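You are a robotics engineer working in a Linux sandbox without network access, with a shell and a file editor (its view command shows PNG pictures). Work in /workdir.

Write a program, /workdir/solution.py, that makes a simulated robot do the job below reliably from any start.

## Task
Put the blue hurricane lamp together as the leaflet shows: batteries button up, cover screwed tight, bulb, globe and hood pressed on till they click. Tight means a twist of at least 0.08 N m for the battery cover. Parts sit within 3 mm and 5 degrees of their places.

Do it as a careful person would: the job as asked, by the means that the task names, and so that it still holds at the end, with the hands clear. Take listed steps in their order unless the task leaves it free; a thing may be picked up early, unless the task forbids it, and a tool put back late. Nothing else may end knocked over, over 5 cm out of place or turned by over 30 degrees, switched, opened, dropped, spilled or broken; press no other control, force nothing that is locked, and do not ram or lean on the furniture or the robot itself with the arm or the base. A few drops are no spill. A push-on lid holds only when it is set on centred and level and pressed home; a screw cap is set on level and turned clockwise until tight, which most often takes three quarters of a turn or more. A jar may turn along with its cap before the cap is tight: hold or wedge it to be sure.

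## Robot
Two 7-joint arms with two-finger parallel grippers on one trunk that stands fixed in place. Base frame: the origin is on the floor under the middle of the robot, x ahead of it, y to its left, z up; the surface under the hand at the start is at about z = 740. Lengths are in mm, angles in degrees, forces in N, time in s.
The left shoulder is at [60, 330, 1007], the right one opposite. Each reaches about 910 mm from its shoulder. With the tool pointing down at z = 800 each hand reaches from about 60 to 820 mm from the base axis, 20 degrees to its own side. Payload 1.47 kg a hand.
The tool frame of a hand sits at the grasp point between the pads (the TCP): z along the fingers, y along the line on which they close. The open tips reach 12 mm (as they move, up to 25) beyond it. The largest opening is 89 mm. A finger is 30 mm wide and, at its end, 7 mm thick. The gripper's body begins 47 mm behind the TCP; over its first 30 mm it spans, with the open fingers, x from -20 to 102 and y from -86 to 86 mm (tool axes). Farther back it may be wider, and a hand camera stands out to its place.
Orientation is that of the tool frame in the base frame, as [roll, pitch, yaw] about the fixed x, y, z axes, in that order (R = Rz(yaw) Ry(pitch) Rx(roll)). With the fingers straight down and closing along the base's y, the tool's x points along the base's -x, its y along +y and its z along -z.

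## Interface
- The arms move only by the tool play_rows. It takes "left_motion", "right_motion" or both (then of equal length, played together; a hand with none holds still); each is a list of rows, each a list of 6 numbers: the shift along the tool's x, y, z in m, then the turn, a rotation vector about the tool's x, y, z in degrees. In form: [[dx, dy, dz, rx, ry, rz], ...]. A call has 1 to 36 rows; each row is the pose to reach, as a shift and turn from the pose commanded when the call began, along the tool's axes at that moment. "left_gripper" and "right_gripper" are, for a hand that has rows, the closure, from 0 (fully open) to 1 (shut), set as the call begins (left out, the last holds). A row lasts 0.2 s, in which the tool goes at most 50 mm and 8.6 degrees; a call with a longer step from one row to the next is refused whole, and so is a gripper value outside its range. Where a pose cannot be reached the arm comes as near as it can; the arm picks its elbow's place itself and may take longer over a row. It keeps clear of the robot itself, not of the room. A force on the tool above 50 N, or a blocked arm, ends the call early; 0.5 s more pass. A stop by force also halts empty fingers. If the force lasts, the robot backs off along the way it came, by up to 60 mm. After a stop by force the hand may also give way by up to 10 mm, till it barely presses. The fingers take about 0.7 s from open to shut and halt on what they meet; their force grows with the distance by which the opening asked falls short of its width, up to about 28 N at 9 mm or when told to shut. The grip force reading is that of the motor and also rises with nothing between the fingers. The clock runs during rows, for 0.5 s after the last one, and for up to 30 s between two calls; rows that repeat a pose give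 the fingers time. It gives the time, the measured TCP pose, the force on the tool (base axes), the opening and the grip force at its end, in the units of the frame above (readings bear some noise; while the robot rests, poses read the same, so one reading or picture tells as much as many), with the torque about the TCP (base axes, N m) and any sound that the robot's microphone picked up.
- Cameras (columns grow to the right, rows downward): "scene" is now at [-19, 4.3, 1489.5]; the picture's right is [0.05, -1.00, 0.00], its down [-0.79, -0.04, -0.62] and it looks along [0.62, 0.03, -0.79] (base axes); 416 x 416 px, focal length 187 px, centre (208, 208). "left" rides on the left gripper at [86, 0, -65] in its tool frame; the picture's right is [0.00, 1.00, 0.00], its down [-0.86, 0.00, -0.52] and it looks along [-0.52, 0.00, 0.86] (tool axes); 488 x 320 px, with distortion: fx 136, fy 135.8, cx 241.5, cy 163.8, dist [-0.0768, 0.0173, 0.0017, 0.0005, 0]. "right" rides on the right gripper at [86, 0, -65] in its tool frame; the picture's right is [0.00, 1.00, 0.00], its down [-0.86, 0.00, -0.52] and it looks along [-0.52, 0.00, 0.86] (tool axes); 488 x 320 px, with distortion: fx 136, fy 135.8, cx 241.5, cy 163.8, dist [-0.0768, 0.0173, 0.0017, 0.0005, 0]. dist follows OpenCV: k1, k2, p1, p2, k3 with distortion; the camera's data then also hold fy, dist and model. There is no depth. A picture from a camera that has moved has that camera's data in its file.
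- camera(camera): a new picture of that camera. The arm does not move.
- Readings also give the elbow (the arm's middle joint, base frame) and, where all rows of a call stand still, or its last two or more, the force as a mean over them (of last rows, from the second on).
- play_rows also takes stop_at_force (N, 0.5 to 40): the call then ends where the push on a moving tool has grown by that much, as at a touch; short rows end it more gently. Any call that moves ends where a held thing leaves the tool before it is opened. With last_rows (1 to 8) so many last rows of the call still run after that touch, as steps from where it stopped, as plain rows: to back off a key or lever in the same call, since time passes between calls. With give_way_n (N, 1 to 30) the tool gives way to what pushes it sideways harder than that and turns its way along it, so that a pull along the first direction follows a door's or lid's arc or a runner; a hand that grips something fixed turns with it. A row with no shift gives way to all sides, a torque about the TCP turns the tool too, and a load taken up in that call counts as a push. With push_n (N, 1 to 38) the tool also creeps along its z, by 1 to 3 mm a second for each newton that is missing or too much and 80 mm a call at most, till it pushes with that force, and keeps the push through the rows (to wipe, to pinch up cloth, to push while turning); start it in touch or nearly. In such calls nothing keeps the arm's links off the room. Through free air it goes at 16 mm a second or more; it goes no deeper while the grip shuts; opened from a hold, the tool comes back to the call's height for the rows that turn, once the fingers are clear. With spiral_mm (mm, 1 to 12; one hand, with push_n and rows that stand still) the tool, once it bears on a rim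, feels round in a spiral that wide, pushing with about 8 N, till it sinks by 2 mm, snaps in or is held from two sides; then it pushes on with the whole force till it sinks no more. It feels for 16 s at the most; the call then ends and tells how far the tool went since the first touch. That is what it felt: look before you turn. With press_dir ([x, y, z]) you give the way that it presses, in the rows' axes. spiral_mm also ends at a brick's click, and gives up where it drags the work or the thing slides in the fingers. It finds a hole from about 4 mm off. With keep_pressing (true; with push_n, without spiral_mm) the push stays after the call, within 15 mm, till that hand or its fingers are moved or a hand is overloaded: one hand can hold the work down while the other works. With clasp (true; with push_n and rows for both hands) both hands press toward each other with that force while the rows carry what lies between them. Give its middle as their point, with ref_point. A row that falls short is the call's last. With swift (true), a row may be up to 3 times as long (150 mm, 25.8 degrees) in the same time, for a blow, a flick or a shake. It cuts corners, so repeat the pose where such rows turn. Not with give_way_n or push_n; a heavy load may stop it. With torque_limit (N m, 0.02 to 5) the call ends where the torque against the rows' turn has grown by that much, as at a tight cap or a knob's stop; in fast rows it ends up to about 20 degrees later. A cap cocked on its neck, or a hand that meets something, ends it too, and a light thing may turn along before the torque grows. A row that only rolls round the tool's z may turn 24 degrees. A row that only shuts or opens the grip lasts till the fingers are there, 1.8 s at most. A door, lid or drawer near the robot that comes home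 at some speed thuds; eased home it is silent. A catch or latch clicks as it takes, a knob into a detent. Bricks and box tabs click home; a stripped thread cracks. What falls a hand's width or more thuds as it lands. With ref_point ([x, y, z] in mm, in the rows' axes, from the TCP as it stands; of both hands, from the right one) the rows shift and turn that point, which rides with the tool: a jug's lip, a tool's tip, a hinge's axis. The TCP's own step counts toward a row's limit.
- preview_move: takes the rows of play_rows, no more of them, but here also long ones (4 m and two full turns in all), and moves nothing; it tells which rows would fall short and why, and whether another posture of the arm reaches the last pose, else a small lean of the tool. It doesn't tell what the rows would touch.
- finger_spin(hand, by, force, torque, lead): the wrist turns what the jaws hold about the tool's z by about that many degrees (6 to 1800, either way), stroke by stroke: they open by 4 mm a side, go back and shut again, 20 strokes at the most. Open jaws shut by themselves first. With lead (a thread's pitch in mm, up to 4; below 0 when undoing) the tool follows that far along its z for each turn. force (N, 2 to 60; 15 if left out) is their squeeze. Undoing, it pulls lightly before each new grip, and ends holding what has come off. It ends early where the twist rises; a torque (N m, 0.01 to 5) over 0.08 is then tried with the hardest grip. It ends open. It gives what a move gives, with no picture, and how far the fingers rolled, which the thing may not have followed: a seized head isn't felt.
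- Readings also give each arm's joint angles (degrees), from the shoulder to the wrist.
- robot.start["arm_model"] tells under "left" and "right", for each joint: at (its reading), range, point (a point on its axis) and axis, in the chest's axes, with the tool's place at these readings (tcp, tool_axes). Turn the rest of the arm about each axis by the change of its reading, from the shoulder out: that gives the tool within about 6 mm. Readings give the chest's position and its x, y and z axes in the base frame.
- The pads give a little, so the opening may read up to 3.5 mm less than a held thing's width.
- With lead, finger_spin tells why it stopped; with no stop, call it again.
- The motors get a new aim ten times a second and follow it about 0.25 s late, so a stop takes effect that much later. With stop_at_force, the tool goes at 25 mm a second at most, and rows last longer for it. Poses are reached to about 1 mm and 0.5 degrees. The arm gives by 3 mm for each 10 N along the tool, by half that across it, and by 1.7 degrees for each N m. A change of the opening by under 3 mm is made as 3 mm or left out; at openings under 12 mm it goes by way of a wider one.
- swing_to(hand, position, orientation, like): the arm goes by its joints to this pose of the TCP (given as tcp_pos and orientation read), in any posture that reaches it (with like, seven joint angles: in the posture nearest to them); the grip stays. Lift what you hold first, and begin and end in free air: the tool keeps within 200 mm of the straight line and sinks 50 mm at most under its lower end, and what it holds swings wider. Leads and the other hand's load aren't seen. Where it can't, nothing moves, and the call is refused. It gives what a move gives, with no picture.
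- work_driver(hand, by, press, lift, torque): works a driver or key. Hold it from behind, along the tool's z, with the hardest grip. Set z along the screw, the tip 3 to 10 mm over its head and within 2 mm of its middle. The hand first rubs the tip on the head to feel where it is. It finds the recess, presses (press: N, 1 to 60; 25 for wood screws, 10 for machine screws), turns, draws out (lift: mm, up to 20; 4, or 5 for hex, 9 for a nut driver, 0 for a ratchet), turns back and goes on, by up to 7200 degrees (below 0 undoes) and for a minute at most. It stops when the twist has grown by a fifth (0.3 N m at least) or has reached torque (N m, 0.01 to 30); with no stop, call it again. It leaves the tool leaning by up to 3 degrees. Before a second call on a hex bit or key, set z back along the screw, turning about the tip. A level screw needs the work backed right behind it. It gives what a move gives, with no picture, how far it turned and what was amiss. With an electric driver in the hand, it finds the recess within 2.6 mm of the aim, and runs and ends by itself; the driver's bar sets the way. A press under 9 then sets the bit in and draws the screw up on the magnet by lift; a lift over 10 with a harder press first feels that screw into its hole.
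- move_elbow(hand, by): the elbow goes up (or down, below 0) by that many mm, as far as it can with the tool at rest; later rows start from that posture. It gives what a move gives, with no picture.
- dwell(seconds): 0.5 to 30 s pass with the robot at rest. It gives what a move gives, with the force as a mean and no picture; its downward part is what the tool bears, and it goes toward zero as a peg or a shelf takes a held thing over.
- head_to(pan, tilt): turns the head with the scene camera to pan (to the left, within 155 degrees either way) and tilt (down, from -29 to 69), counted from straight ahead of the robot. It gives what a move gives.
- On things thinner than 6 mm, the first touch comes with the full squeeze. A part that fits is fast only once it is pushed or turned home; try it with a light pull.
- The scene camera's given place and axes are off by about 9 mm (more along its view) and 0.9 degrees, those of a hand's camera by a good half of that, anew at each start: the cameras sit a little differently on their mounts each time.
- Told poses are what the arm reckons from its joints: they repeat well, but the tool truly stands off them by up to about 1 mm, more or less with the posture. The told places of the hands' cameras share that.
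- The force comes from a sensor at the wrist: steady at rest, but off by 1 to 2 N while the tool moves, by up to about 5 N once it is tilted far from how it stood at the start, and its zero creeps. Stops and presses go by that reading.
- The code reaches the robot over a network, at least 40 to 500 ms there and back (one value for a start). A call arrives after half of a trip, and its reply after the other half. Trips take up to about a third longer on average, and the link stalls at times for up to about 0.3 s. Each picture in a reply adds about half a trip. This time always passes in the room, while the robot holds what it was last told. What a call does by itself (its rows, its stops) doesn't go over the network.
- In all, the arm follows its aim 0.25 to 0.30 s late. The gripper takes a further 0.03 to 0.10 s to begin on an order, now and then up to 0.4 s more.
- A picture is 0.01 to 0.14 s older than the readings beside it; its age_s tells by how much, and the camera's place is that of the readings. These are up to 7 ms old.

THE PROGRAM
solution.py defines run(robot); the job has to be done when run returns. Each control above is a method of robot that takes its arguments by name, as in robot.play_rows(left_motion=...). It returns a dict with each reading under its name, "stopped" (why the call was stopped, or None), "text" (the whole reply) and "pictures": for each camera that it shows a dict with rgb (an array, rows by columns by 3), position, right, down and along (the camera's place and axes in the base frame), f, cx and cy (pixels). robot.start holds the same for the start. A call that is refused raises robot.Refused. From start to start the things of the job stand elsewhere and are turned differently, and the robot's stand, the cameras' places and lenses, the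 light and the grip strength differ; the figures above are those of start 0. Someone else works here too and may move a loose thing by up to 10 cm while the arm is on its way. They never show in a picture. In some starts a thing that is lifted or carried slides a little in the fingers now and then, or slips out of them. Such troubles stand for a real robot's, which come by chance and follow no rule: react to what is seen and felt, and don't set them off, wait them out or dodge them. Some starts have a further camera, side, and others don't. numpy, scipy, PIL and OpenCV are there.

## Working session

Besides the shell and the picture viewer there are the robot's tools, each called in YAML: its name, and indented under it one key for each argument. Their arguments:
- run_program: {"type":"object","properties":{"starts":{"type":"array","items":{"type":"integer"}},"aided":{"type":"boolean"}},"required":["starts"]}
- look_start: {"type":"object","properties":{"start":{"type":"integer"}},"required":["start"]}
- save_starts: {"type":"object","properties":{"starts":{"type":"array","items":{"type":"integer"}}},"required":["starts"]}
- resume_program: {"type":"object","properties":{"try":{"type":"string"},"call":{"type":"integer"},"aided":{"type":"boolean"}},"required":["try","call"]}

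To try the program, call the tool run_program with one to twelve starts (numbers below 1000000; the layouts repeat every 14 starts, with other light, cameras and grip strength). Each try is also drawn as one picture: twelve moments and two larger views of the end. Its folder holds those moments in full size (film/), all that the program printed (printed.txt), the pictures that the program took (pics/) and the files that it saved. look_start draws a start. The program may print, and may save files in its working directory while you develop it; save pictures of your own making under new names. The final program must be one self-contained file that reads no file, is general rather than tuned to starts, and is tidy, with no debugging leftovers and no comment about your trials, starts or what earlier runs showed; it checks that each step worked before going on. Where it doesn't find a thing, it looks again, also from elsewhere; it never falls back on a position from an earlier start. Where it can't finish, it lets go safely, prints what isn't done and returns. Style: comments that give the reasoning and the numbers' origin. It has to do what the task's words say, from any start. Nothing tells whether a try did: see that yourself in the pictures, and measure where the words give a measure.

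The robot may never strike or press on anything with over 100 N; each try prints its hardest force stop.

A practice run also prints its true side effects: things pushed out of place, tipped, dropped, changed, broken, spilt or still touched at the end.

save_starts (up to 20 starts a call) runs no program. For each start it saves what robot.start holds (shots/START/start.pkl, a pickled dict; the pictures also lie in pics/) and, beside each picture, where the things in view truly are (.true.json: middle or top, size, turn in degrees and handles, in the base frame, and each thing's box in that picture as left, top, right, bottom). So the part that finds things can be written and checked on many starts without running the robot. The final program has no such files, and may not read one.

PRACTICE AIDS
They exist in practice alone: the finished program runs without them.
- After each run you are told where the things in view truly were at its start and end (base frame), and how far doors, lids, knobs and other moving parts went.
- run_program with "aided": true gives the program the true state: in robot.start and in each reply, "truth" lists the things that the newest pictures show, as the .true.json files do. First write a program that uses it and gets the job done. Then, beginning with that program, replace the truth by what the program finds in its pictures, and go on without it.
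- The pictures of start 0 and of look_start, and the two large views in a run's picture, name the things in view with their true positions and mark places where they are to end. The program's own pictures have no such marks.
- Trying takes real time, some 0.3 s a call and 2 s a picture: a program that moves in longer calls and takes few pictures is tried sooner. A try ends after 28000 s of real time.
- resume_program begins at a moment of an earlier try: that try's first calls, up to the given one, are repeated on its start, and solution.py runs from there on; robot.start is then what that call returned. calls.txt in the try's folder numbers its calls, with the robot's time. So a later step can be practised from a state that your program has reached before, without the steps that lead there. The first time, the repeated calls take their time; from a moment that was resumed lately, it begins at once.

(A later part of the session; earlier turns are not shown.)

```bash
cd /workdir && cat dev/base1.py dev/e6.py && cat runs/012_start0/printed.txt | cut -c1-400
```

```text
import numpy as np, json, pickle
from scipy.spatial.transform import Rotation as Rot
np.set_printoptions(precision=1,suppress=True,linewidth=200)
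def unit(v):
    v=np.asarray(v,float); return v/np.linalg.norm(v)
def rpy(o): return Rot.from_euler('xyz',o,degrees=True).as_matrix()
def to_rpy(R): return Rot.from_matrix(R).as_euler('xyz',degrees=True).tolist()
def rot(axis,deg): return Rot.from_rotvec(unit(axis)*np.radians(deg)).as_matrix()
DOWN=np.diag([-1.,1.,-1.]); Z=np.array([0,0,1.])
def down(yaw=0,pitch=0): return rot([0,0,1],yaw)@rot([0,1,0],-pitch)@DOWN
CAM=np.array([86.,0,-65])
def campose(c,yaw,pitch):
    R=down(yaw,pitch); return np.array(c,float)-R@CAM,R
class Bot:
    def __init__(s,robot):
        s.r=robot; s.last=dict(robot.start); s.cmd={h:s.pose(h) for h in('left','right')}; s.truth={}
        s.n=0
    def upd(s,rep,h=None,tag=''):
        s.last.update(rep); s.n+=1
        known=('clock','left_','right_','chest','head','left joints','right joints')
        extra=[l for l in rep['text'].split('\n') if not l.startswith(known)]
        if h:
            q,Q=s.pose(h); c,C=s.cmd[h]
            print(f"#{s.n} {s.last['clock']} {tag} {h} at {q} d {q-c} ang {np.degrees(Rot.from_matrix(C.T@Q).magnitude()):.1f} F {s.last[h+'_contact_force']} M {s.last[h+'_moment']} w {s.last[h+'_width']} g {s.last[h+'_grip_force']} j {np.round(s.last[h+'_joint angles']).astype(int)}",extra or '')
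        return rep
    def pose(s,h): return np.array(s.last[h+'_tcp_pos'],float), rpy(s.last[h+'_orientation'])
    def move(s,h,p=None,R=None,width=None,grip=None,step=40,rstep=8,hold=1,tag='move',**kw):
        if R is None: R=s.cmd[h][1]
        if p is None: p=s.cmd[h][0]
        p=np.array(p,float); p0,R0=s.cmd[h]
        d=R0.T@(p-p0); rv=Rot.from_matrix(R0.T@R).as_rotvec(degrees=True)
        n=max(1,int(np.ceil(np.linalg.norm(d)/step)),int(np.ceil(np.linalg.norm(rv)/rstep)))
        rows=[list(np.r_[d/1000,rv]*(k/n)) for k in range(1,n+1)]
        a={h+'_motion':rows+[rows[-1]]*hold}; a.update(kw)
        if width is not None: grip=min(1,max(0,1-width/88.8))
        if grip is not None: a[h+'_gripper']=grip
        rep=s.r.play_rows(**a); s.cmd[h]=(p,R); s.upd(rep,h,tag)
        if rep['stopped'] or 'push_n' in kw: s.cmd[h]=s.pose(h)
        return rep
    def by(s,h,d,**kw): return s.move(h,s.cmd[h][0]+np.array(d,float),**kw)
    def swing(s,h,p,R,like=None):
        a=dict(hand=h,position=list(map(float,p)),orientation=to_rpy(R))
        if like is not None: a['like']=list(like)
        rep=s.r.swing_to(**a); s.cmd[h]=(np.array(p,float),R); return s.upd(rep,h,'swing')
    def snap(s,h): 
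        r=s.upd(s.r.camera(camera=h)); print('   pic',h,'call',s.n); return r
    def show(s,*names):
        for t in s.last.get('truth',[]):
            if any(n in t['name'] for n in names): print('   truth',t['name'],t['centre'],t['yaw'],t['tilt'],t['foot_top_z'])
def tip(w): return 12+np.sqrt(55**2-(35.5-(88.8-w)/2)**2)-42
def grasp(phi,w,hmin,depth):
    # part frame in tool frame; phi>0: camera on the low (foot) side at insertion
    s,c=np.sin(np.radians(phi)),np.cos(np.radians(phi))
    a=np.array([-s,0,-c]); u=np.array([-c,0,s])*np.sign(phi)   # u: away from the hand
    cs=np.array([[15,0,tip(w)],[-15,0,tip(w)]])
    o=a*((cs@a).min()-hmin)+u*((cs@u).max()-depth)
    return o,a,u
def run(robot):
    b=Bot(robot); L,Rt='left','right'
    b.move(Rt,width=42,hold=3); b.by(Rt,[0,0,100]); b.swing(Rt,[400,-250,1000],down(0),like=[20,0,0,120,0,60,-150])
    C=np.array([536,66.7,770.])
    for name,org,ax,w,hmin,depth,wopen,seat,phi in [('bulb',[445.8,140.1,750],[-.94,-.34,0],23,14.5,9,45,66-11.5,50),('globe',[592,258.8,769],[-.04,-1,0],58,32,16,80,43,50)]:
        o,a,u=grasp(phi,w,hmin,depth); ax=unit(ax)
        A=np.c_[a,u,np.cross(a,u)]; R=np.c_[ax,-Z,np.cross(ax,-Z)]@A.T; p=np.array(org)-R@o
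        print(name,p,to_rpy(R))
        b.swing(L,p+[0,0,130],R,like=[15,10,0,120,0,40,50]); b.move(L,p+[0,0,60],width=wopen); b.snap(L)
        b.move(L,p,step=10,stop_at_force=5); b.move(L,grip=1,hold=4); b.snap(L); b.show(name)
        b.by(L,[0,0,150],step=20); b.snap(L); b.show(name)
        R2=down(-20,phi); p2=C+[0,0,seat]-R2@o
        b.swing(L,p2+[0,0,90],R2,like=[15,10,0,120,0,-10,-150]); b.snap(L); b.show(name)
        b.move(L,p2+[0,0,20],step=10); b.snap(L); b.show(name)
        b.move(L,p2+[0,0,-3],step=1,stop_at_force=3); b.snap(L); b.show(name); print('left to go',b.pose(L)[0]-p2)
        for k in range(9):
            r=b.by(L,[0,0,-2],step=1,hold=2,tag='press'); print('left to go',b.pose(L)[0]-p2)
            if 'click' in r['text'] or b.last['left_contact_force'][2]>30: print(r['text'][-200:],[k for k in r]); break
        b.snap(L); b.show(name)
        b.move(L,b.pose(L)[0],hold=3); b.move(L,width=wopen,hold=3); b.move(L,b.cmd[L][0]-R2[:,2]*60,step=15); b.by(L,[0,0,100]); b.snap(L); b.show(name)
    g=np.array([671,-108.4,740+24+24.6])
    b.swing(L,[420,400,1000],down(0),like=[0,0,0,120,0,60,-150])
    b.move(Rt,g+[0,0,80],down(-30),width=50); b.move(Rt,g,step=20,stop_at_force=8); b.move(Rt,grip=1,hold=4); b.snap(Rt)
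    b.by(Rt,[0,0,200],step=20); p2=C+[0,0,43+85+48.6]
    b.move(Rt,p2+[0,0,30]); b.snap(Rt); b.move(Rt,p2+[0,0,-20],step=2,stop_at_force=3); b.snap(Rt); b.show('hood')
    for k in range(9):
        r=b.by(Rt,[0,0,-2],step=1,hold=2,tag='press'); print('left to go',b.pose(Rt)[0]-p2)
        if 'click' in r['text'] or b.last['right_contact_force'][2]>30: break
    b.move(Rt,b.pose(Rt)[0],hold=3); b.move(Rt,width=50,hold=3); b.by(Rt,[0,0,50]); b.move(Rt,[400,-100,1000]); b.snap(Rt); b.show('lamp')
#1 271.7 move right at [537.1  67.  846.4] d [0. 0. 0.] ang 0.5 F [-0.6, 0.1, 0.4] M [-0.01, -0.09, -0.01] w 42.1 g 0.0 j [ 61  39 -28  87  20  59 -11] 
#2 273.3 move right at [537.2  66.2 947.3] d [ 0.1 -0.8  0.9] ang 0.5 F [-0.8, 0.0, 0.4] M [0.01, -0.1, -0.01] w 42.1 g 0.0 j [ 60  33 -29  79  16  72  -9] 
#3 277.1 swing right at [ 400.  -250.6  999.5] d [ 0.  -0.6 -0.5] ang 0.2 F [-0.1, 0.3, 0.4] M [-0.04, 0.0, -0.01] w 42.1 g 0.0 j [  44  -28  -26  135  -13   71 -155] 
bulb [406.3 125.8 769.7] [180.0, -40.0, 19.88516511385545]
#4 283.5 swing left at [405.8 125.6 900. ] d [-0.5 -0.2  0.3] ang 0.3 F [-0.7, 0.9, 0.5] M [-0.11, -0.04, -0.1] w 42.1 g 0.1 j [  3 -20  39 154 -48  31 102] 
#5 285.0 move left at [406.7 125.7 829.1] d [ 0.4 -0.1 -0.6] ang 0.2 F [-0.5, 0.9, 0.8] M [-0.13, 0.0, -0.1] w 45.3 g 0.0 j [ -8  -4  50 151 -75  34 128] 
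   pic left call 6
#7 288.9 move left at [406.1 125.5 769.6] d [-0.2 -0.3 -0.1] ang 0.3 F [-0.5, 0.9, 0.7] M [-0.13, -0.01, -0.1] w 45.3 g 0.0 j [ -5  14  47 148 -94  44 144] 
#8 291.3 move left at [405.9 125.6 770.1] d [-0.4 -0.2  0.4] ang 0.3 F [-1.4, 1.7, 3.2] M [-0.1, -0.04, -0.11] w 22.8 g 27.8 j [ -5  14  47 148 -93  44 144] 
   pic left call 9
   truth lamp bulb [423.0, 133.0, 751.0] -58.0 87 [736.0, 766.0]
   truth bulb holder [680.0, 40.0, 748.0] -90.0 0 [740.0, 756.0]
#10 294.4 move left at [406.  125.8 919.8] d [-0.3 -0.   0.1] ang 0.3 F [-0.5, 1.0, 0.6] M [-0.14, -0.02, -0.11] w 22.8 g 27.9 j [  5 -23  38 153 -42  33  96] 
   pic left call 11
   truth lamp bulb [424.0, 133.0, 901.0] -58.0 87 [886.0, 916.0]
   truth bulb holder [680.0, 40.0, 748.0] -90.0 0 [740.0, 756.0]
#12 301.1 swing left at [517.5  73.3 956.3] d [ 0.1 -0.2 -0.2] ang 0.3 F [-0.6, 0.9, 0.4] M [-0.06, -0.01, -0.08] w 22.8 g 28.1 j [ -49  -16   74  149  -25  -16 -142] 
   pic left call 13
   truth lamp bulb [535.0, 69.0, 937.0] 148.0 4 [911.0, 964.0]
   truth bulb holder [680.0, 40.0, 748.0] -90.0 0 [740.0, 756.0]
#14 304.0 move left at [517.4  73.5 886.6] d [-0.   0.   0.1] ang 0.2 F [-0.7, 1.1, 0.4] M [-0.07, -0.01, -0.09] w 22.8 g 27.9 j [ -81  -27  106  150  -22  -30 -137] 
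   pic left call 15
   truth lamp bulb [535.0, 69.0, 868.0] 148.0 4 [841.0, 894.0]
   truth bulb holder [680.0, 40.0, 748.0] -90.0 0 [740.0, 756.0]
#16 307.2 move left at [517.3  73.6 880.7] d [-0.1  0.1 17.2] ang 0.2 F [-0.6, 0.9, 1.3] M [-0.06, -0.02, -0.08] w 22.8 g 28.2 j [ -83  -28  108  150  -22  -32 -136] ["stopped in row 9 (left hand): the force on the tool changed by as much as was asked; the commanded pose now lies on the row's line, as far along as the tool got"]
   pic left call 17
   truth lamp bulb [535.0, 69.0, 862.0] 148.0 4 [835.0, 888.0]
   truth bulb holder [680.0, 40.0, 748.0] -90.0 0 [740.0, 756.0]
left to go [-0.1  0.1 14.2]
#18 309.3 press left at [517.3  73.6 880.6] d [0.  0.  1.9] ang 0.2 F [-1.9, 1.7, 5.0] M [-0.04, -0.01, -0.08] w 22.8 g 27.7 j [ -83  -28  108  150  -22  -32 -136] 
left to go [-0.1  0.1 14.1]
#19 310.9 press left at [517.8  73.4 880.5] d [ 0.5 -0.2  3.8] ang 0.4 F [-2.5, 1.9, 8.3] M [-0.04, -0.05, -0.07] w 22.8 g 27.5 j [ -83  -29  108  150  -22  -32 -136] 
left to go [ 0.4 -0.1 14. ]
#20 312.6 press left at [518.3  73.  880.1] d [ 1.  -0.6  5.4] ang 0.7 F [-1.6, 1.9, 11.5] M [-0.04, -0.13, -0.08] w 22.8 g 27.4 j [ -83  -29  108  150  -22  -33 -135] 
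left to go [ 0.9 -0.5 13.6]
#21 314.2 press left at [518.8  72.8 880. ] d [ 1.5 -0.8  7.3] ang 0.8 F [-1.7, 1.2, 13.4] M [-0.06, -0.12, -0.09] w 22.8 g 28.3 j [ -84  -29  109  149  -22  -33 -135] 
left to go [ 1.4 -0.7 13.5]
#22 315.8 press left at [519.3  72.7 879.7] d [ 2.  -0.9  9. ] ang 1.1 F [-2.2, 1.9, 16.9] M [-0.04, -0.2, -0.08] w 22.8 g 27.7 j [ -84  -30  109  150  -21  -34 -135] 
left to go [ 1.9 -0.8 13.2]
#23 317.4 press left at [519.6  72.3 879.4] d [ 2.3 -1.3 10.7] ang 1.4 F [-3.1, 2.1, 20.1] M [-0.04, -0.26, -0.07] w 22.8 g 28.3 j [ -84  -30  109  149  -21  -34 -135] 
left to go [ 2.2 -1.2 12.9]
#24 319.1 press left at [520.3  71.6 879.2] d [ 3.  -2.  12.5] ang 1.7 F [-2.9, 1.5, 23.6] M [-0.07, -0.35, -0.09] w 22.8 g 27.4 j [ -84  -31  109  149  -21  -35 -135] 
left to go [ 2.9 -1.9 12.7]
#25 320.7 press left at [520.4  71.3 879. ] d [ 3.1 -2.3 14.3] ang 1.9 F [-4.2, 1.8, 27.5] M [-0.04, -0.38, -0.07] w 22.8 g 27.7 j [ -84  -31  110  149  -21  -35 -134] 
left to go [ 3.  -2.2 12.5]
#26 322.4 press left at [521.   71.  878.6] d [ 3.7 -2.6 15.9] ang 2.0 F [-3.5, 1.2, 28.6] M [-0.03, -0.38, -0.06] w 22.8 g 28.4 j [ -85  -31  110  149  -21  -36 -134] 
left to go [ 3.6 -2.5 12.1]
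   pic left call 27
   truth lamp bulb [538.0, 67.0, 861.0] 148.0 5 [835.0, 888.0]
   truth bulb holder [680.0, 40.0, 748.0] -90.0 0 [740.0, 756.0]
#28 324.5 move left at [520.7  70.  878.6] d [-0.3 -1.   0. ] ang 0.2 F [-0.6, -1.0, 1.3] M [-0.14, 0.0, -0.11] w 22.8 g 28.2 j [ -84  -29  109  148  -23  -32 -134] 
#29 326.3 move left at [520.9  71.  878.6] d [-0.1  0.   0. ] ang 0.2 F [-0.7, 1.0, 0.5] M [-0.07, -0.02, -0.08] w 45.3 g 0.1 j [ -84  -29  109  149  -23  -32 -134] 
#30 328.2 move left at [478.1  86.8 916.5] d [ 0.3  0.1 -0.7] ang 0.3 F [-0.6, 0.9, 0.8] M [-0.05, 0.03, -0.08] w 45.3 g 0.1 j [ -52  -22   79  158  -22  -26 -139] 
#31 329.9 move left at [ 479.2   86.4 1017.2] d [ 1.4 -0.3  0. ] ang 0.2 F [-0.5, 1.2, 0.6] M [-0.08, 0.0, -0.1] w 45.3 g 0.1 j [   9  -22   16  152  -36    0 -136] 
   pic left call 32
   truth lamp bulb [536.0, 67.0, 851.0] 143.0 0 [826.0, 877.0]
   truth bulb holder [680.0, 40.0, 748.0] -90.0 0 [740.0, 756.0]
globe [589.7 201.7 778.9] [180.0, -40.0, 87.70938995736145]
#33 336.3 swing left at [589.6 201.7 908.7] d [-0.1 -0.  -0.2] ang 0.3 F [-0.8, 0.9, 0.7] M [-0.18, -0.1, -0.1] w 45.3 g 0.0 j [ 61  37 -43  92 -14  74 114] 
#34 337.7 move left at [589.7 202.3 838.1] d [-0.   0.6 -0.8] ang 0.2 F [-0.9, 0.9, 0.6] M [-0.17, -0.11, -0.1] w 80.5 g 0.1 j [ 59  43 -40  95 -12  66 117] 
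   pic left call 35
#36 341.6 move left at [589.5 201.8 778.6] d [-0.2  0.1 -0.3] ang 0.2 F [-0.7, 1.0, 0.7] M [-0.19, -0.09, -0.08] w 80.5 g 0.1 j [ 57  49 -38  95 -10  61 119] 
#37 343.9 move left at [589.5 201.7 778.8] d [-0.2 -0.  -0.1] ang 0.2 F [-0.6, 1.0, 0.7] M [-0.2, -0.08, -0.07] w 58.0 g 27.3 j [ 57  49 -38  95 -10  61 119] 
   pic left call 38
   truth lamp globe [590.0, 216.0, 769.0] -7.0 90 [739.0, 799.0]
#39 346.9 move left at [589.6 201.4 928.5] d [-0.1 -0.3 -0.4] ang 0.2 F [-0.7, 1.0, 0.3] M [-0.2, -0.08, -0.08] w 58.0 g 28.0 j [ 60  36 -43  90 -15  76 114] 
   pic left call 40
   truth lamp globe [590.0, 215.0, 919.0] -8.0 90 [889.0, 948.0]
#41 354.2 swing left at [526.4  70.1 959.8] d [-0.3  0.  -0.3] ang 0.1 F [-0.8, 1.2, 0.2] M [-0.08, 0.0, -0.09] w 58.0 g 27.3 j [ -54  -16   77  146  -34  -15 -134] 
   pic left call 42
   truth lamp globe [535.0, 68.0, 946.0] 159.0 1 [903.0, 989.0]
#43 357.1 move left at [526.6  70.5 889.6] d [-0.1  0.4 -0.5] ang 0.1 F [-0.5, 1.1, 0.2] M [-0.07, 0.02, -0.08] w 58.0 g 27.8 j [ -83  -27  106  147  -26  -30 -133] 
   pic left call 44
   truth lamp globe [535.0, 69.0, 877.0] 159.0 1 [834.0, 920.0]
#45 361.7 move left at [526.5  70.4 875.8] d [-0.2  0.3  8.7] ang 0.1 F [-0.7, 1.0, 1.1] M [-0.06, 0.04, -0.09] w 58.0 g 27.4 j [ -86  -31  110  147  -26  -32 -131] ["stopped in row 17 (left hand): the force on the tool changed by as much as was asked; the commanded pose now lies on the row's line, as far along as the tool got"]
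   pic left call 46
   truth lamp globe [535.0, 69.0, 863.0] 159.0 1 [820.0, 906.0]
left to go [-0.2  0.3  5.7]
#47 363.8 press left at [526.6  70.2 875.7] d [ 0.1 -0.2  1.9] ang 0.1 F [-1.7, 1.3, 5.1] M [0.07, 0.07, -0.06] w 58.0 g 28.2 j [ -86  -31  110  147  -26  -32 -131] 
left to go [-0.1  0.1  5.6]
#48 365.5 press left at [526.8  70.1 875.6] d [ 0.3 -0.3  3.8] ang 0.3 F [-3.3, 1.8, 9.6] M [0.2, 0.11, -0.03] w 58.0 g 27.9 j [ -86  -31  110  147  -26  -32 -131] 
left to go [0.1 0.  5.5]
#49 367.1 press left at [527.2  69.7 875.4] d [ 0.7 -0.7  5.6] ang 0.3 F [-3.4, 1.9, 11.3] M [0.25, 0.1, -0.03] w 58.0 g 27.7 j [ -86  -31  110  147  -26  -32 -131] 
left to go [ 0.5 -0.4  5.3]
#50 368.7 press left at [527.6  69.3 875.1] d [ 1.1 -1.1  7.3] ang 0.4 F [-3.0, 1.0, 14.8] M [0.3, 0.06, -0.04] w 58.0 g 28.0 j [ -86  -32  110  147  -26  -33 -131] 
left to go [ 0.9 -0.8  5. ]
#51 370.3 press left at [528.9  69.  874.3] d [ 2.4 -1.4  8.5] ang 0.5 F [-2.4, 0.4, 16.8] M [0.33, 0.05, -0.06] w 58.0 g 28.1 j [ -87  -32  110  147  -26  -33 -131] 
left to go [ 2.2 -1.1  4.2]
#52 371.9 press left at [529.6  68.5 873.7] d [ 3.1 -1.9  9.9] ang 0.6 F [-1.8, 0.6, 18.1] M [0.36, 0.03, -0.09] w 58.0 g 28.4 j [ -87  -32  110  146  -26  -33 -131] 
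left to go [ 2.9 -1.6  3.6]
#53 373.7 press left at [530.5  68.1 871.6] d [ 4.  -2.3  9.8] ang 0.8 F [3.1, -0.7, 15.2] M [0.05, -0.16, -0.05] w 58.0 g 28.1 j [ -88  -33  111  146  -25  -34 -130] 
left to go [ 3.8 -2.   1.5]
#54 375.3 press left at [530.9  68.  871.2] d [ 4.4 -2.4 11.4] ang 0.9 F [-0.6, 0.5, 21.3] M [0.18, -0.01, -0.04] w 58.0 g 27.8 j [ -88  -33  111  146  -25  -35 -130] 
left to go [ 4.2 -2.1  1.1]
#55 377.0 press left at [530.9  68.  871.1] d [ 4.4 -2.4 13.3] ang 1.1 F [-0.5, 0.9, 23.5] M [0.2, -0.03, -0.08] w 58.0 g 27.4 j [ -88  -34  111  146  -25  -35 -130] 
left to go [ 4.2 -2.1  1. ]
   pic left call 56
   truth lamp globe [539.0, 66.0, 859.0] 158.0 8 [813.0, 906.0]
#57 379.1 move left at [531.3  67.7 871.9] d [ 0.4 -0.3  0.8] ang 0.2 F [-0.2, 1.1, 3.1] M [-0.11, -0.09, -0.1] w 58.0 g 28.1 j [ -88  -32  111  146  -26  -33 -130] 
#58 380.9 move left at [531.3  67.6 871.1] d [ 0.4 -0.4  0. ] ang 0.2 F [-0.8, 1.2, 0.7] M [-0.08, -0.01, -0.09] w 80.0 g 0.1 j [ -88  -32  111  146  -26  -33 -130] 
#59 382.7 move left at [488.1  83.8 909.6] d [ 0.4  0.1 -0.1] ang 0.2 F [-0.7, 1.2, 0.6] M [-0.08, -0.02, -0.1] w 80.0 g 0.0 j [ -61  -24   86  156  -26  -28 -135] 
#60 384.4 move left at [ 488.3   83.7 1010. ] d [ 0.6 -0.   0.3] ang 0.4 F [-0.7, 1.2, 0.5] M [-0.09, -0.03, -0.1] w 80.0 g 0.1 j [   3  -19   21  150  -42   -3 -131] 
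   pic left call 61
   truth lamp globe [540.0, 66.0, 860.0] 158.0 9 [814.0, 907.0]
#62 387.2 swing left at [ 420.1  399.8 1000.4] d [ 0.1 -0.2  0.4] ang 0.2 F [-0.7, 1.1, 0.5] M [-0.18, -0.11, -0.01] w 80.0 g 0.1 j [  34  -28  -38  132  -18   71 -175] 
#63 390.1 move right at [ 671.  -109.3  867.7] d [ 0.  -0.9 -0.9] ang 0.2 F [-0.3, -0.1, 0.0] M [0.02, 0.0, -0.01] w 49.9 g 0.2 j [  37   44  -26   74   20   66 -140] 
#64 394.4 move right at [ 671.  -108.5  788.3] d [ 0.  -0.1 -0.3] ang 0.1 F [-0.3, 0.1, 0.1] M [-0.01, -0.01, 0.0] w 49.9 g 0.1 j [  36   49  -23   78   21   57 -141] 
#65 396.4 move right at [ 670.9 -108.5  788.3] d [-0.1 -0.1 -0.3] ang 0.1 F [-0.5, -0.1, 0.0] M [-0.02, -0.05, 0.0] w 33.1 g 27.6 j [  36   49  -23   78   21   57 -141] 
   pic right call 66
#67 399.9 move right at [ 671.3 -108.8  988.9] d [ 0.3 -0.4  0.3] ang 0.1 F [-0.4, 0.3, -0.1] M [-0.04, -0.04, -0.01] w 33.1 g 27.6 j [  35   41  -27   58   18   84 -138] 
#68 402.1 move right at [536.3  66.  977.3] d [ 0.3 -0.7  0.7] ang 0.1 F [-0.3, 0.3, -0.5] M [-0.03, -0.01, -0.01] w 33.1 g 27.8 j [  57   32  -25   74   13   77 -118] 
   pic right call 69
#70 406.6 move right at [536.7  66.5 950.8] d [ 0.7 -0.2 24.2] ang 0.1 F [-0.3, 0.1, 0.7] M [0.0, -0.03, 0.0] w 33.1 g 27.9 j [  57   33  -24   77   13   73 -118] ["stopped in row 16 (right hand): the force on the tool changed by as much as was asked; the commanded pose now lies on the row's line, as far along as the tool got"]
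   pic right call 71
   truth lamp hood [536.0, 67.0, 926.0] 119.0 0 [902.0, 949.0]
#72 408.7 press right at [537.   66.5 950.6] d [0.3 0.  1.8] ang 0.1 F [-0.6, -0.1, 3.1] M [-0.08, -0.01, 0.0] w 33.1 g 27.6 j [  57   33  -24   77   13   73 -118] 
left to go [ 1.  -0.2  4. ]
#73 410.4 press right at [536.5  66.9 950. ] d [-0.2  0.4  3.2] ang 0.1 F [-1.1, -0.4, 5.1] M [-0.07, -0.03, 0.0] w 33.1 g 28.1 j [  57   33  -24   78   13   72 -118] 
left to go [0.5 0.2 3.4]
#74 411.9 press right at [536.9  66.7 950. ] d [0.2 0.2 5.2] ang 0.1 F [-1.9, -0.2, 7.2] M [-0.11, -0.02, -0.02] w 33.1 g 27.8 j [  57   33  -24   78   13   72 -118] 
left to go [0.9 0.  3.4]
#75 413.6 press right at [536.7  67.  949.9] d [0.  0.5 7.1] ang 0.2 F [-2.4, -0.5, 9.7] M [-0.18, 0.03, -0.04] w 33.1 g 27.5 j [  57   33  -24   78   13   72 -118] 
left to go [0.7 0.3 3.3]
#76 415.3 press right at [536.9  67.4 949.6] d [0.2 0.9 8.8] ang 0.4 F [-2.6, -0.1, 11.6] M [-0.2, -0.01, -0.04] w 33.1 g 28.3 j [  57   33  -24   78   13   72 -118] 
left to go [0.9 0.7 3. ]
#77 416.9 press right at [536.9  68.4 949.1] d [ 0.2  1.9 10.3] ang 0.6 F [-2.7, 0.7, 14.1] M [-0.09, 0.0, -0.03] w 33.1 g 28.0 j [  57   32  -24   78   13   71 -118] 
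left to go [0.9 1.7 2.5]
#78 418.6 press right at [536.4  69.5 948.3] d [-0.3  3.  11.5] ang 0.7 F [-3.1, 1.3, 15.1] M [-0.1, -0.04, -0.01] w 33.1 g 28.2 j [  57   32  -24   78   13   71 -118] 
left to go [0.4 2.8 1.7]
#79 420.2 press right at [536.8  69.9 948.3] d [ 0.1  3.4 13.5] ang 0.6 F [-4.3, 0.8, 17.0] M [-0.21, 0.06, -0.04] w 33.1 g 27.6 j [  57   33  -24   78   13   72 -118] 
left to go [0.8 3.2 1.7]
#80 421.8 press right at [536.3  69.6 948.1] d [-0.4  3.1 15.3] ang 0.9 F [-4.4, 1.0, 19.4] M [-0.13, -0.03, -0.03] w 33.1 g 28.1 j [  57   32  -24   79   13   71 -118] 
left to go [0.3 2.9 1.5]
#81 423.5 move right at [535.9  69.1 948. ] d [-0.4 -0.5 -0.1] ang 0.1 F [-0.6, 0.2, -0.1] M [-0.03, -0.03, -0.01] w 33.1 g 28.0 j [  57   33  -23   77   13   72 -117] 
#82 425.3 move right at [535.9  69.2 948. ] d [-0.4 -0.4 -0.1] ang 0.0 F [-0.3, 0.2, 0.4] M [-0.03, -0.01, -0.01] w 49.7 g 0.0 j [  57   33  -23   77   13   72 -117] 
#83 426.7 move right at [536.1  69.2 998. ] d [-0.2 -0.4 -0.1] ang 0.0 F [-0.6, 0.2, 0.4] M [-0.02, -0.06, -0.02] w 49.7 g 0.0 j [  55   32  -23   70   12   80 -116] 
#84 428.9 move right at [ 399.4 -100.6  999.4] d [-0.6 -0.6 -0.6] ang 0.1 F [-0.4, 0.3, 0.3] M [-0.03, -0.02, 0.0] w 49.7 g 0.0 j [  63  -14  -26  125   -7   68 -110] 
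   pic right call 85
   truth lamp base [536.0, 67.0, 760.0] -149.0 0 [740.0, 780.0]
   truth lamp bulb [536.0, 67.0, 851.0] 143.0 0 [826.0, 877.0]
   truth lamp globe [536.0, 67.0, 857.0] 152.0 0 [815.0, 900.0]
   truth lamp hood [536.0, 67.0, 917.0] 119.0 0 [893.0, 940.0]
```

```bash
cd /workdir && cat dev/core0.py dev/pio.py && cat dev/geomfit.py
```

```text
import numpy as np, cv2
from scipy.spatial.transform import Rotation
TABLE=740.
UP=np.array([0.,0,1])
WOOD, BLUE, DARK, YELLOW, PALE, BLACK, ANY, HIDDEN = range(8)
def unit(v):
    v=np.asarray(v,float); return v/np.maximum(np.linalg.norm(v,axis=-1,keepdims=True),1e-12)
def spin(v): return Rotation.from_rotvec(v).as_matrix()
def turn(axis,deg): return spin(unit(axis)*np.radians(deg))

class Shape:
    def __init__(self,name,lathes,holes=()):
        self.name=name; self.lathes=lathes; self.holes=holes
        rows=[]
        for li,((cx,cy),prof) in enumerate(lathes):
            for k in range(len(prof)-1):
                (r0,z0,m),(r1,z1,_)=prof[k],prof[k+1]
                rows.append((cx,cy,r0,z0,r1,z1,m,li,k))
        self.seg=np.array(rows,float)
        self.height=self.seg[:,[3,5]].max(); self.radius=self.seg[:,[2,4]].max()
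    def cast(self,eye,d):
        cx,cy,r0,z0,r1,z1,mat=self.seg[:,:7].T
        ox,oy=eye[0]-cx,eye[1]-cy
        dx,dy,dz=d[:,:1],d[:,1:2],d[:,2:]
        flat=z1==z0
        slope=(r1-r0)/np.where(flat,1,z1-z0)
        ro=r0+slope*(eye[2]-z0)
        a=dx*dx+dy*dy-(slope*dz)**2; b=ox*dx+oy*dy-ro*slope*dz; c=ox*ox+oy*oy-ro*ro
        with np.errstate(invalid='ignore',divide='ignore'):
            root=np.sqrt(b*b-a*c); best=np.full(a.shape,np.inf)
            for t in ((-b-root)/a,(-b+root)/a):
                z=eye[2]+t*dz
                best=np.where(~flat&(t>0)&((z-z0)*(z-z1)<=0)&(t<best),t,best)
            t=(z0-eye[2])/dz; r=np.hypot(ox+t*dx,oy+t*dy)
            hit=flat&(t>0)&((r-r0)*(r-r1)<=0)
            for hx,hy,hr,hz in self.holes:
                hit&=(z0!=hz)|(np.hypot(eye[0]-hx+t*dx,eye[1]-hy+t*dy)>hr)
            best=np.where(hit,t,best)
        k=best.argmin(1)
        return best[np.arange(len(d)),k],mat[k].astype(int)
    def outline(self,eye,step):
        """returns P,T and (lathe,k,t,phi)"""
        out=[]
        for li,((cx,cy),prof) in enumerate(self.lathes):
            prof=np.array(prof,float); r,z,m=prof.T
            ex,ey=eye[0]-cx,eye[1]-cy; rho,az=np.hypot(ex,ey),np.arctan2(ey,ex)
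            nr,nz=np.diff(z),-np.diff(r)
            A=nr*rho; B=nz*(eye[2]-z[:-1])-nr*r[:-1]     # facing = A cos(phi-az)+B
            for k in range(len(r)):
                if r[k]>0:
                    phi=np.linspace(0,2*np.pi,max(8,int(2*np.pi*r[k]/step)),endpoint=False)
                    if 0<k<len(r)-1:
                        f0=A[k-1]*np.cos(phi-az)+B[k-1]>0; f1=A[k]*np.cos(phi-az)+B[k]>0
                        phi=phi[(f0!=f1)|(f0&(m[k]!=m[k-1]))]
                    c,s=np.cos(phi),np.sin(phi); o=np.ones_like(c)
                    out.append(np.c_[cx+r[k]*c,cy+r[k]*s,z[k]*o,-s,c,0*o,li*o,k*o,0*o,phi])
                if k<len(r)-1 and abs(B[k])<abs(A[k]):
                    n=int(np.hypot(nr[k],nz[k])/step+.5); t=(np.arange(n)+.5)/max(n,1); o=np.ones_like(t)
                    for phi in az+np.arccos(-B[k]/A[k])*np.array([1,-1]):
                        c,s=np.cos(phi),np.sin(phi); rr=r[k]-t*nz[k]
                        out.append(np.c_[cx+rr*c,cy+rr*s,z[k]+t*nr[k],-nz[k]*c*o,-nz[k]*s*o,nr[k]*o,li*o,k*o,t,phi*o])
        out=np.vstack(out)
        return out[:,:3],unit(out[:,3:6]),out[:,6:]

class Part:
    def __init__(self,shape,p,R=np.eye(3)):
        self.shape=shape; self.p=np.array(p,float); self.R=np.array(R,float)
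    def cast(self,eye,d):
        return self.shape.cast(self.R.T@(eye-self.p),d@self.R)

class View:
    def __init__(self,pic,mount,width=88.8):
        self.rgb=pic['rgb']; self.mount=mount; self.width=width
        self.told_R=Rotation.from_matrix(np.array([pic['right'],pic['down'],pic['along']]).T).as_matrix()
        self.told_p=np.array(pic['position'],float)
        self.f=np.array([pic['f'],pic.get('fy',pic['f'])]); self.c=np.array([pic['cx'],pic['cy']]); self.dist=pic.get('dist',[0]*5)
        self.own=np.zeros(6); self.place()
        self.img=cv2.GaussianBlur(self.rgb.astype(np.float32),(0,0),0.5)
    def place(self):
        m=self.mount+self.own
        self.p=self.told_p+self.told_R@m[:3]; self.R=self.told_R@spin(m[3:])
    def project(self,P):
        q=(P-self.p)@self.R; z=np.maximum(q[...,2],1e-3)
        x,y=q[...,0]/z,q[...,1]/z; k1,k2,p1,p2,k3=self.dist; r2=x*x+y*y
        g=1+r2*(k1+r2*(k2+r2*k3))
        return np.stack([x*g+2*p1*x*y+p2*(r2+2*x*x),y*g+p1*(r2+2*y*y)+2*p2*x*y],-1)*self.f+self.c
    def sample(self,img,uv):
        uv=np.clip(uv,-10,2000).astype(np.float32)
        return cv2.remap(img,uv[...,0],uv[...,1],cv2.INTER_CUBIC,borderMode=cv2.BORDER_REPLICATE)
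    def inside(self,uv,m=4):
        h,w=self.rgb.shape[:2]
        return (uv[...,0]>m)&(uv[...,0]<w-1-m)&(uv[...,1]>m)&(uv[...,1]<h-1-m)

def edges(view,part,others=(),px=2.5,off=1.5):
    eye=part.R.T@(view.p-part.p)
    dist=np.linalg.norm(eye-[0,0,part.shape.height/2])
    L,T,info=part.shape.outline(eye,px*dist/view.f[0])
    P=part.p+L@part.R.T; T=T@part.R.T
    ray=P-view.p; rng=np.linalg.norm(ray,axis=1); N=unit(np.cross(T,ray))
    uv=view.project(P); tang=unit(view.project(P+.1*T)-uv); n=tang[:,::-1]*[1,-1]
    rate=((view.project(P+.1*N)-uv)*n).sum(1)/.1
    N=N/np.where(abs(rate)<1e-3,1e-3,rate)[:,None]
    d=unit(np.vstack([ray,ray-off*N,ray+off*N]))
    t,m=part.cast(view.p,d); mine=np.isfinite(t); m[~mine]=WOOD
    for o in others:
        t2,m2=o.cast(view.p,d); near=t2<t; t[near]=t2[near]; m[near]=m2[near]; mine[near]=False
    t,m,mine=t.reshape(3,-1),m.reshape(3,-1),mine.reshape(3,-1)
    ok=(t[0]>rng-2.5)&(m[1]!=m[2])&(mine[1]|mine[2])&view.inside(uv)
    return dict(L=L[ok],P=P[ok],uv=uv[ok],n=n[ok],a=m[1][ok],b=m[2][ok],info=info[ok])
import json, cv2, numpy as np
def load(path):
    d=json.load(open(path.replace('.png','.json')))
    d['rgb']=cv2.imread(path)[:,:,::-1].copy()
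    for k in ('position','right','down','along'): d[k]=np.array(d[k],float)
    return d
import sys; sys.path.insert(0,'dev')
from core0 import *; from pio import load
import pickle
def shapes(g):
    G=type('G',(),g)
    wells=[(G.wd*np.cos(a),G.wd*np.sin(a)) for a in np.radians([0,120,240])]
    base=Shape('base',[((0,0),[(0,0,BLUE),(G.b_r0,0,BLUE),(G.b_r0,G.b_z1,BLUE),(G.b_r2,G.b_z2,BLUE),(G.b_rn0,G.b_z2,DARK),(G.b_rn,G.b_z3,DARK),(G.b_rn,G.b_z4,DARK),(G.b_rt,G.b_zt,DARK),(0,G.b_zt,DARK)])]+
        [(w,[(G.wr,G.b_zt,BLACK),(G.wr,G.wz,BLACK),(G.cr,G.wz,PALE),(0,G.wz,PALE)]) for w in wells],holes=[(w[0],w[1],G.wr,G.b_zt) for w in wells])
    cover=Shape('cover',[((0,0),[(0,0,BLUE),(G.c_r0,0,BLUE),(G.c_r1,G.c_z1,BLUE),(G.c_r2,G.c_z2,BLUE),(G.c_ro,G.c_z2,PALE),(G.c_ro,G.c_zr,PALE),(G.c_ri,G.c_zr,DARK),(G.c_ri,G.c_z2,BLUE),(G.c_rs,G.c_z2,DARK),(G.c_rs,G.c_zt,DARK),(G.c_rh,G.c_zt,BLACK),(G.c_rh,54,BLACK),(0,54,BLACK)])])
    hood=Shape('hood',[((0,0),[(0,0,BLUE),(G.h_r0,0,BLUE),(G.h_r1,7,BLUE),(G.h_r2,12,BLUE),(G.h_r3,16,BLUE),(G.h_r4,20,BLUE),(G.h_rk,G.h_zk,DARK),(G.h_rk,G.h_zc,DARK),(G.h_rc,G.h_zc,DARK),(G.h_rc,G.h_zd,DARK),(8,G.h_zt,DARK),(0,G.h_zt,DARK)])])
    bat=Shape('battery',[((0,0),[(0,0,PALE),(G.t_r,0,YELLOW),(G.t_r,G.t_z1,DARK),(G.t_r,G.t_z2,PALE),(G.t_r2,G.t_z3,PALE),(0,G.t_z3,PALE)])])
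    bulb=Shape('bulb',[((0,0),[(0,0,PALE),(G.u_rp,0,PALE),(G.u_rp,G.u_z1,PALE),(G.u_rn,G.u_z1,PALE),(G.u_rn,G.u_z2,PALE),(G.u_r3,G.u_z3,PALE),(G.u_r4,G.u_z4,PALE),(G.u_r5,G.u_z5,PALE),(0,G.u_z6,PALE)])])
    globe=Shape('globe',[((0,0),[(0,8,PALE),(G.g_ri,8,DARK),(G.g_ri,0,DARK),(G.g_r0,0,DARK),(G.g_r0,G.g_z1,PALE),(G.g_r1,G.g_z1+1,PALE),(G.g_r1,G.g_zt,PALE),(0,G.g_zt,PALE)])])
    return dict(base=base,cover=cover,hood=hood,battery=bat,bulb=bulb,globe=globe)
g=dict(wd=21.5,b_r0=55,b_z1=10,b_r2=48,b_z2=28,b_rn0=41,b_rn=42.5,b_z3=32,b_z4=38,b_rt=41,b_zt=40,wr=17,wz=7,cr=6,
 c_r0=48,c_r1=48,c_z1=41,c_r2=44,c_z2=44,c_ro=33,c_ri=30,c_zr=52,c_rs=15,c_zt=66,c_rh=5,
 h_r0=42,h_r1=42,h_r2=37,h_r3=31,h_r4=21,h_rk=14,h_zk=22,h_zc=40,h_rc=16,h_zd=44,h_zt=47,
 t_r=16.5,t_z1=38,t_z2=58.5,t_r2=15.5,t_z3=59.5,u_rp=5,u_z1=10,u_rn=10.5,u_z2=24,u_r3=11.5,u_z3=35,u_r4=8,u_z4=45,u_r5=4,u_z5=50,u_z6=51,
 g_ri=26,g_r0=29,g_z1=12,g_r1=29,g_zt=85)
def lying(c,axis_az,h,tilt=90):
    R=turn(UP,axis_az)@turn([0,1,0],tilt); return np.array(c,float)-R[:,2]*h/2,R
P='runs/004_start0/pics/'
mounts=dict(left=np.zeros(6),right=np.zeros(6))
S=shapes(g)
parts=dict(base=Part(S['base'],[535,66,740],turn(UP,-145+90+0)),cover1=Part(S['cover'],[553,-121,740]),cover2=Part(S['cover'],[535,-120,740]),hood=Part(S['hood'],[671,-108,740]),
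  b1=Part(S['battery'],[489,260,740]),b2=Part(S['battery'],[627,339,740]),bulb=Part(S['bulb'],*lying([423,132,751],-160,51,88)),globe=Part(S['globe'],*lying([590,216,769],7-90,85)))
use={'007_right':'cover1 base','014_right':'cover1','026_right':'cover1 hood','032_right':'cover1 base','036_right':'cover1 base','039_right':'cover1','043_right':'cover1','049_right':'hood','053_right':'hood','056_right':'hood','060_right':'hood',
 '066_right':'hood cover2','072_right':'base hood globe','079_right':'base','085_right':'base cover2 hood',
 '093_left':'base hood globe','099_left':'base bulb b1','105_left':'base','111_left':'base bulb globe b1','117_left':'base globe','120_left':'base','124_left':'base','130_left':'bulb b1','133_left':'bulb b1','139_left':'bulb b1','145_left':'bulb','150_left':'b1','156_left':'b1','162_left':'globe b2','167_left':'globe b1','173_left':'globe b2','179_left':'hood'}
views={k:View(load(P+k+'.png'),mounts[k[4:]]) for k in use}
def match(v,e,reach):
    s=np.arange(-reach-1,reach+1.01,.5)
    prof=v.sample(v.img,e['uv'][:,None]+s[None,:,None]*e['n'][:,None])
    prof=np.sqrt(np.maximum(prof,0)+5)
    gr=np.linalg.norm(prof[:,2:]-prof[:,:-2],axis=2); s=s[1:-1]
    w=gr*np.exp(-.5*(s/(reach*.8))**2); k=w[:,1:-1].argmax(1)+1; i=np.arange(len(k))
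    a,b,c=gr[i,k-1],gr[i,k],gr[i,k+1]; den=a-2*b+c
    d=s[k]+.5*np.clip(.5*(a-c)/np.where(den<-1e-6,den,-1e9),-1,1)
    return d,np.clip(b/1.0,0,1)*(b>=a)*(b>=c)
def local(shape,info):
    L=np.zeros((len(info),3))
    for li,((cx,cy),prof) in enumerate(shape.lathes):
        m=info[:,0]==li; pr=np.array(prof+[prof[-1]],float); k=info[m,1].astype(int); t=info[m,2:3]; phi=info[m,3]
        rz=pr[k,:2]*(1-t)+pr[k+1,:2]*t
        L[m]=np.c_[cx+rz[:,0]*np.cos(phi),cy+rz[:,0]*np.sin(phi),rz[:,1]]
    return L
def draw(keys,out,s=3,cols=4,size=150):
    ims=[]
    for k,nm in keys:
        v=views[k]; e=edges(v,parts[nm],[o for n,o in parts.items() if n!=nm and n in use[k].split()])
        c=(e['uv'].min(0)+e['uv'].max(0))/2; sc=min(8,size*s/(np.ptp(e['uv'],axis=0).max()+16))
        M=np.array([[sc,0,size*s/2-sc*c[0]],[0,sc,size*s/2-sc*c[1]]])
        im=cv2.warpAffine((255*(v.rgb/255.)**.7).astype(np.uint8)[:,:,::-1].copy(),M,(size*s,size*s),flags=cv2.INTER_CUBIC)
        for q in e['uv']@M[:,:2].T+M[:,2]: cv2.circle(im,(int(q[0]+.5),int(q[1]+.5)),1,(0,0,255),-1)
        cv2.putText(im,k,(3,12),0,.4,(0,255,255)); ims.append(im)
    while len(ims)%cols: ims.append(ims[0]*0)
    cv2.imwrite(out,np.vstack([np.hstack(ims[i:i+cols]) for i in range(0,len(ims),cols)]))
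g0=dict(g); gk=list(g); pk=list(parts); vk=list(views)
intr=np.zeros(3)
def step(reach,free_g,own=True):
    global S
    n=12+6*len(pk)+6*len(vk)+len(gk)+3; H=np.zeros((n,n)); B=np.zeros(n); G0=n-len(gk)-3
    Sd={}
    if free_g:
        for k in gk: Sd[k]=shapes({**g,k:g[k]+.01})
    rs=[]
    for vi,k in enumerate(vk):
        v=views[k]; v.place()
        for nm in use[k].split():
            p=parts[nm]; e=edges(v,p,[parts[o] for o in use[k].split() if o!=nm])
            ok=~((e['uv'][:,1]>188)&(abs(abs(e['uv'][:,0]-241)-75)<35))
            e={a:b[ok] for a,b in e.items()}
            if len(e['uv'])<5: continue
            d,w=match(v,e,reach); w=w/(1+(d/(reach*.25))**2)/.5**2; rs.append(d)
            gr=np.stack([((v.project(e['P']+.1*a)-e['uv'])*e['n']).sum(1)/.1 for a in np.eye(3)],1)
            J=np.zeros((len(d),n)); Jc=-np.c_[gr@v.told_R,np.cross(e['P']-v.p,gr)@v.R]
            o=0 if k[4:]=='left' else 6; J[:,o:o+6]=Jc
            o=12+6*len(pk)+6*vi; J[:,o:o+6]=Jc
            o=12+6*pk.index(nm); J[:,o:o+6]=np.c_[gr,np.cross(e['P']-p.p,gr)]
            J[:,-3:-1]=e['n']; J[:,-1]=((e['uv']-v.c)*e['n']).sum(1)
            for gi,kk in enumerate(gk):
                if kk in Sd: J[:,G0+gi]=(((local(Sd[kk][p.shape.name],e['info'])-e['L'])/.01@p.R.T)*gr).sum(1)
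            H+=J.T@(J*w[:,None]); B+=J.T@(w*d)
    sig=np.zeros(n); cur=np.zeros(n)
    sig[:12]=[5,5,5,.02,.02,.02]*2; cur[:12]=np.r_[mounts['left'],mounts['right']]
    for i,nm in enumerate(pk):
        o=12+6*i
        if nm in('bulb','globe'): sig[o:o+6]=[5,5,1,.05,.05,.1]
        else: sig[o:o+6]=[5,5,.02,1e-4,1e-4,.2]; cur[o+2]=parts[nm].p[2]-740
    for i,k in enumerate(vk):
        o=12+6*len(pk)+6*i; sig[o:o+6]=np.array([.4,.4,.4,.001,.001,.001])*(1 if own else 1e-3); cur[o:o+6]=views[k].own
    sig[G0:-3]=1.5; cur[G0:-3]=[g[k]-g0[k] for k in gk]
    sig[-3:]=np.array([1,1,.01])*(1 if FREE_INTR else 1e-4); cur[-3:]=intr
    x=np.linalg.solve(H+np.diag(sig**-2.),B-cur/sig**2)
    mounts['left']+=x[:6]; mounts['right']+=x[6:12]
    for i,nm in enumerate(pk):
        o=12+6*i; parts[nm].p+=x[o:o+3]; parts[nm].R=spin(x[o+3:o+6])@parts[nm].R
    intr[:]+=x[-3:]
    for i,k in enumerate(vk):
        o=12+6*len(pk)+6*i; views[k].own+=x[o:o+6]; views[k].place(); views[k].c+=x[-3:-1]; views[k].f*=1+x[-1]
    for i,k in enumerate(gk): g[k]+=x[G0+i]
    S=shapes(g)
    for p in parts.values(): p.shape=S[p.shape.name]
    return np.median(abs(np.concatenate(rs)))
FREE_INTR=False
if __name__=='__main__':
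    np.set_printoptions(precision=2,suppress=True,linewidth=200)
    parts['base'].R=turn(UP,float(sys.argv[1]))
    for r in [8,8,8,6,6,6,4,4,4]: step(r,False,False)
    for r in [4,3,3,3,2,2,2,2]: m=step(r,True)
    FREE_INTR=True
    for r in [2]*6: m=step(r,True)
    print(m,'intr',intr*[1,1,100]); print({h:np.r_[m[:3],np.degrees(m[3:])] for h,m in mounts.items()})
    for k,p in parts.items(): print(k,p.p,p.p+p.R[:,2]*p.shape.height/2,p.R[:,2],np.degrees(np.arctan2(p.R[1,0],p.R[0,0])))
    print({k:round(float(v),1) for k,v in g.items()})
    print('own',np.array([np.r_[v.own[:3],np.degrees(v.own[3:])] for v in views.values()]).std(0))
    draw([('093_left','base'),('117_left','base'),('120_left','base'),('124_left','base'),('066_right','cover2'),('007_right','cover1'),('036_right','cover1'),('056_right','hood'),('133_left','bulb'),('139_left','bulb'),('162_left','globe'),('156_left','b1')],'view/a.png')
```

```bash
cd /workdir && sed -n 150,245p runs/012_start0/calls.txt | cut -c1-220; ls runs/012_start0
```

```text
150 262.6 s camera
151 264.7 s play_rows
152 265.0 s camera
153 266.9 s play_rows
154 267.3 s camera
155 269.4 s play_rows
156 269.6 s camera
157 271.7 s play_rows
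158 273.3 s play_rows
159 277.1 s swing_to
160 283.5 s swing_to
161 285.0 s play_rows
162 285.3 s camera
163 288.9 s play_rows
164 291.3 s play_rows
165 291.6 s camera
166 294.4 s play_rows
167 294.6 s camera
168 301.1 s swing_to
169 301.4 s camera
170 304.0 s play_rows
171 304.3 s camera
172 307.2 s play_rows
173 307.5 s camera
174 309.3 s play_rows
175 310.9 s play_rows
176 312.6 s play_rows
177 314.2 s play_rows
178 315.8 s play_rows
179 317.4 s play_rows
180 319.1 s play_rows
181 320.7 s play_rows
182 322.4 s play_rows
183 322.7 s camera
184 324.5 s play_rows
185 326.3 s play_rows
186 328.2 s play_rows
187 329.9 s play_rows
188 330.2 s camera
189 336.3 s swing_to
190 337.7 s play_rows
191 338.1 s camera
192 341.6 s play_rows
193 343.9 s play_rows
194 344.2 s camera
195 346.9 s play_rows
196 347.2 s camera
197 354.2 s swing_to
198 354.5 s camera
199 357.1 s play_rows
200 357.4 s camera
201 361.7 s play_rows
202 362.0 s camera
203 363.8 s play_rows
204 365.5 s play_rows
205 367.1 s play_rows
206 368.7 s play_rows
207 370.3 s play_rows
208 371.9 s play_rows
209 373.7 s play_rows
210 375.3 s play_rows
211 377.0 s play_rows
212 377.3 s camera
213 379.1 s play_rows
214 380.9 s play_rows
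215 382.7 s play_rows
216 384.4 s play_rows
217 384.7 s camera
218 387.2 s swing_to
219 390.1 s play_rows
220 394.4 s play_rows
221 396.4 s play_rows
222 396.7 s camera
223 399.9 s play_rows
224 402.1 s play_rows
225 402.4 s camera
226 406.6 s play_rows
227 406.9 s camera
228 408.7 s play_rows
229 410.4 s play_rows
230 411.9 s play_rows
231 413.6 s play_rows
232 415.3 s play_rows
233 416.9 s play_rows
234 418.6 s play_rows
235 420.2 s play_rows
236 421.8 s play_rows
237 423.5 s play_rows
238 425.3 s play_rows
239 426.7 s play_rows
240 428.9 s play_rows
241 429.2 s camera
calls.txt
film
film.png
pics
printed.txt
solution.py
```

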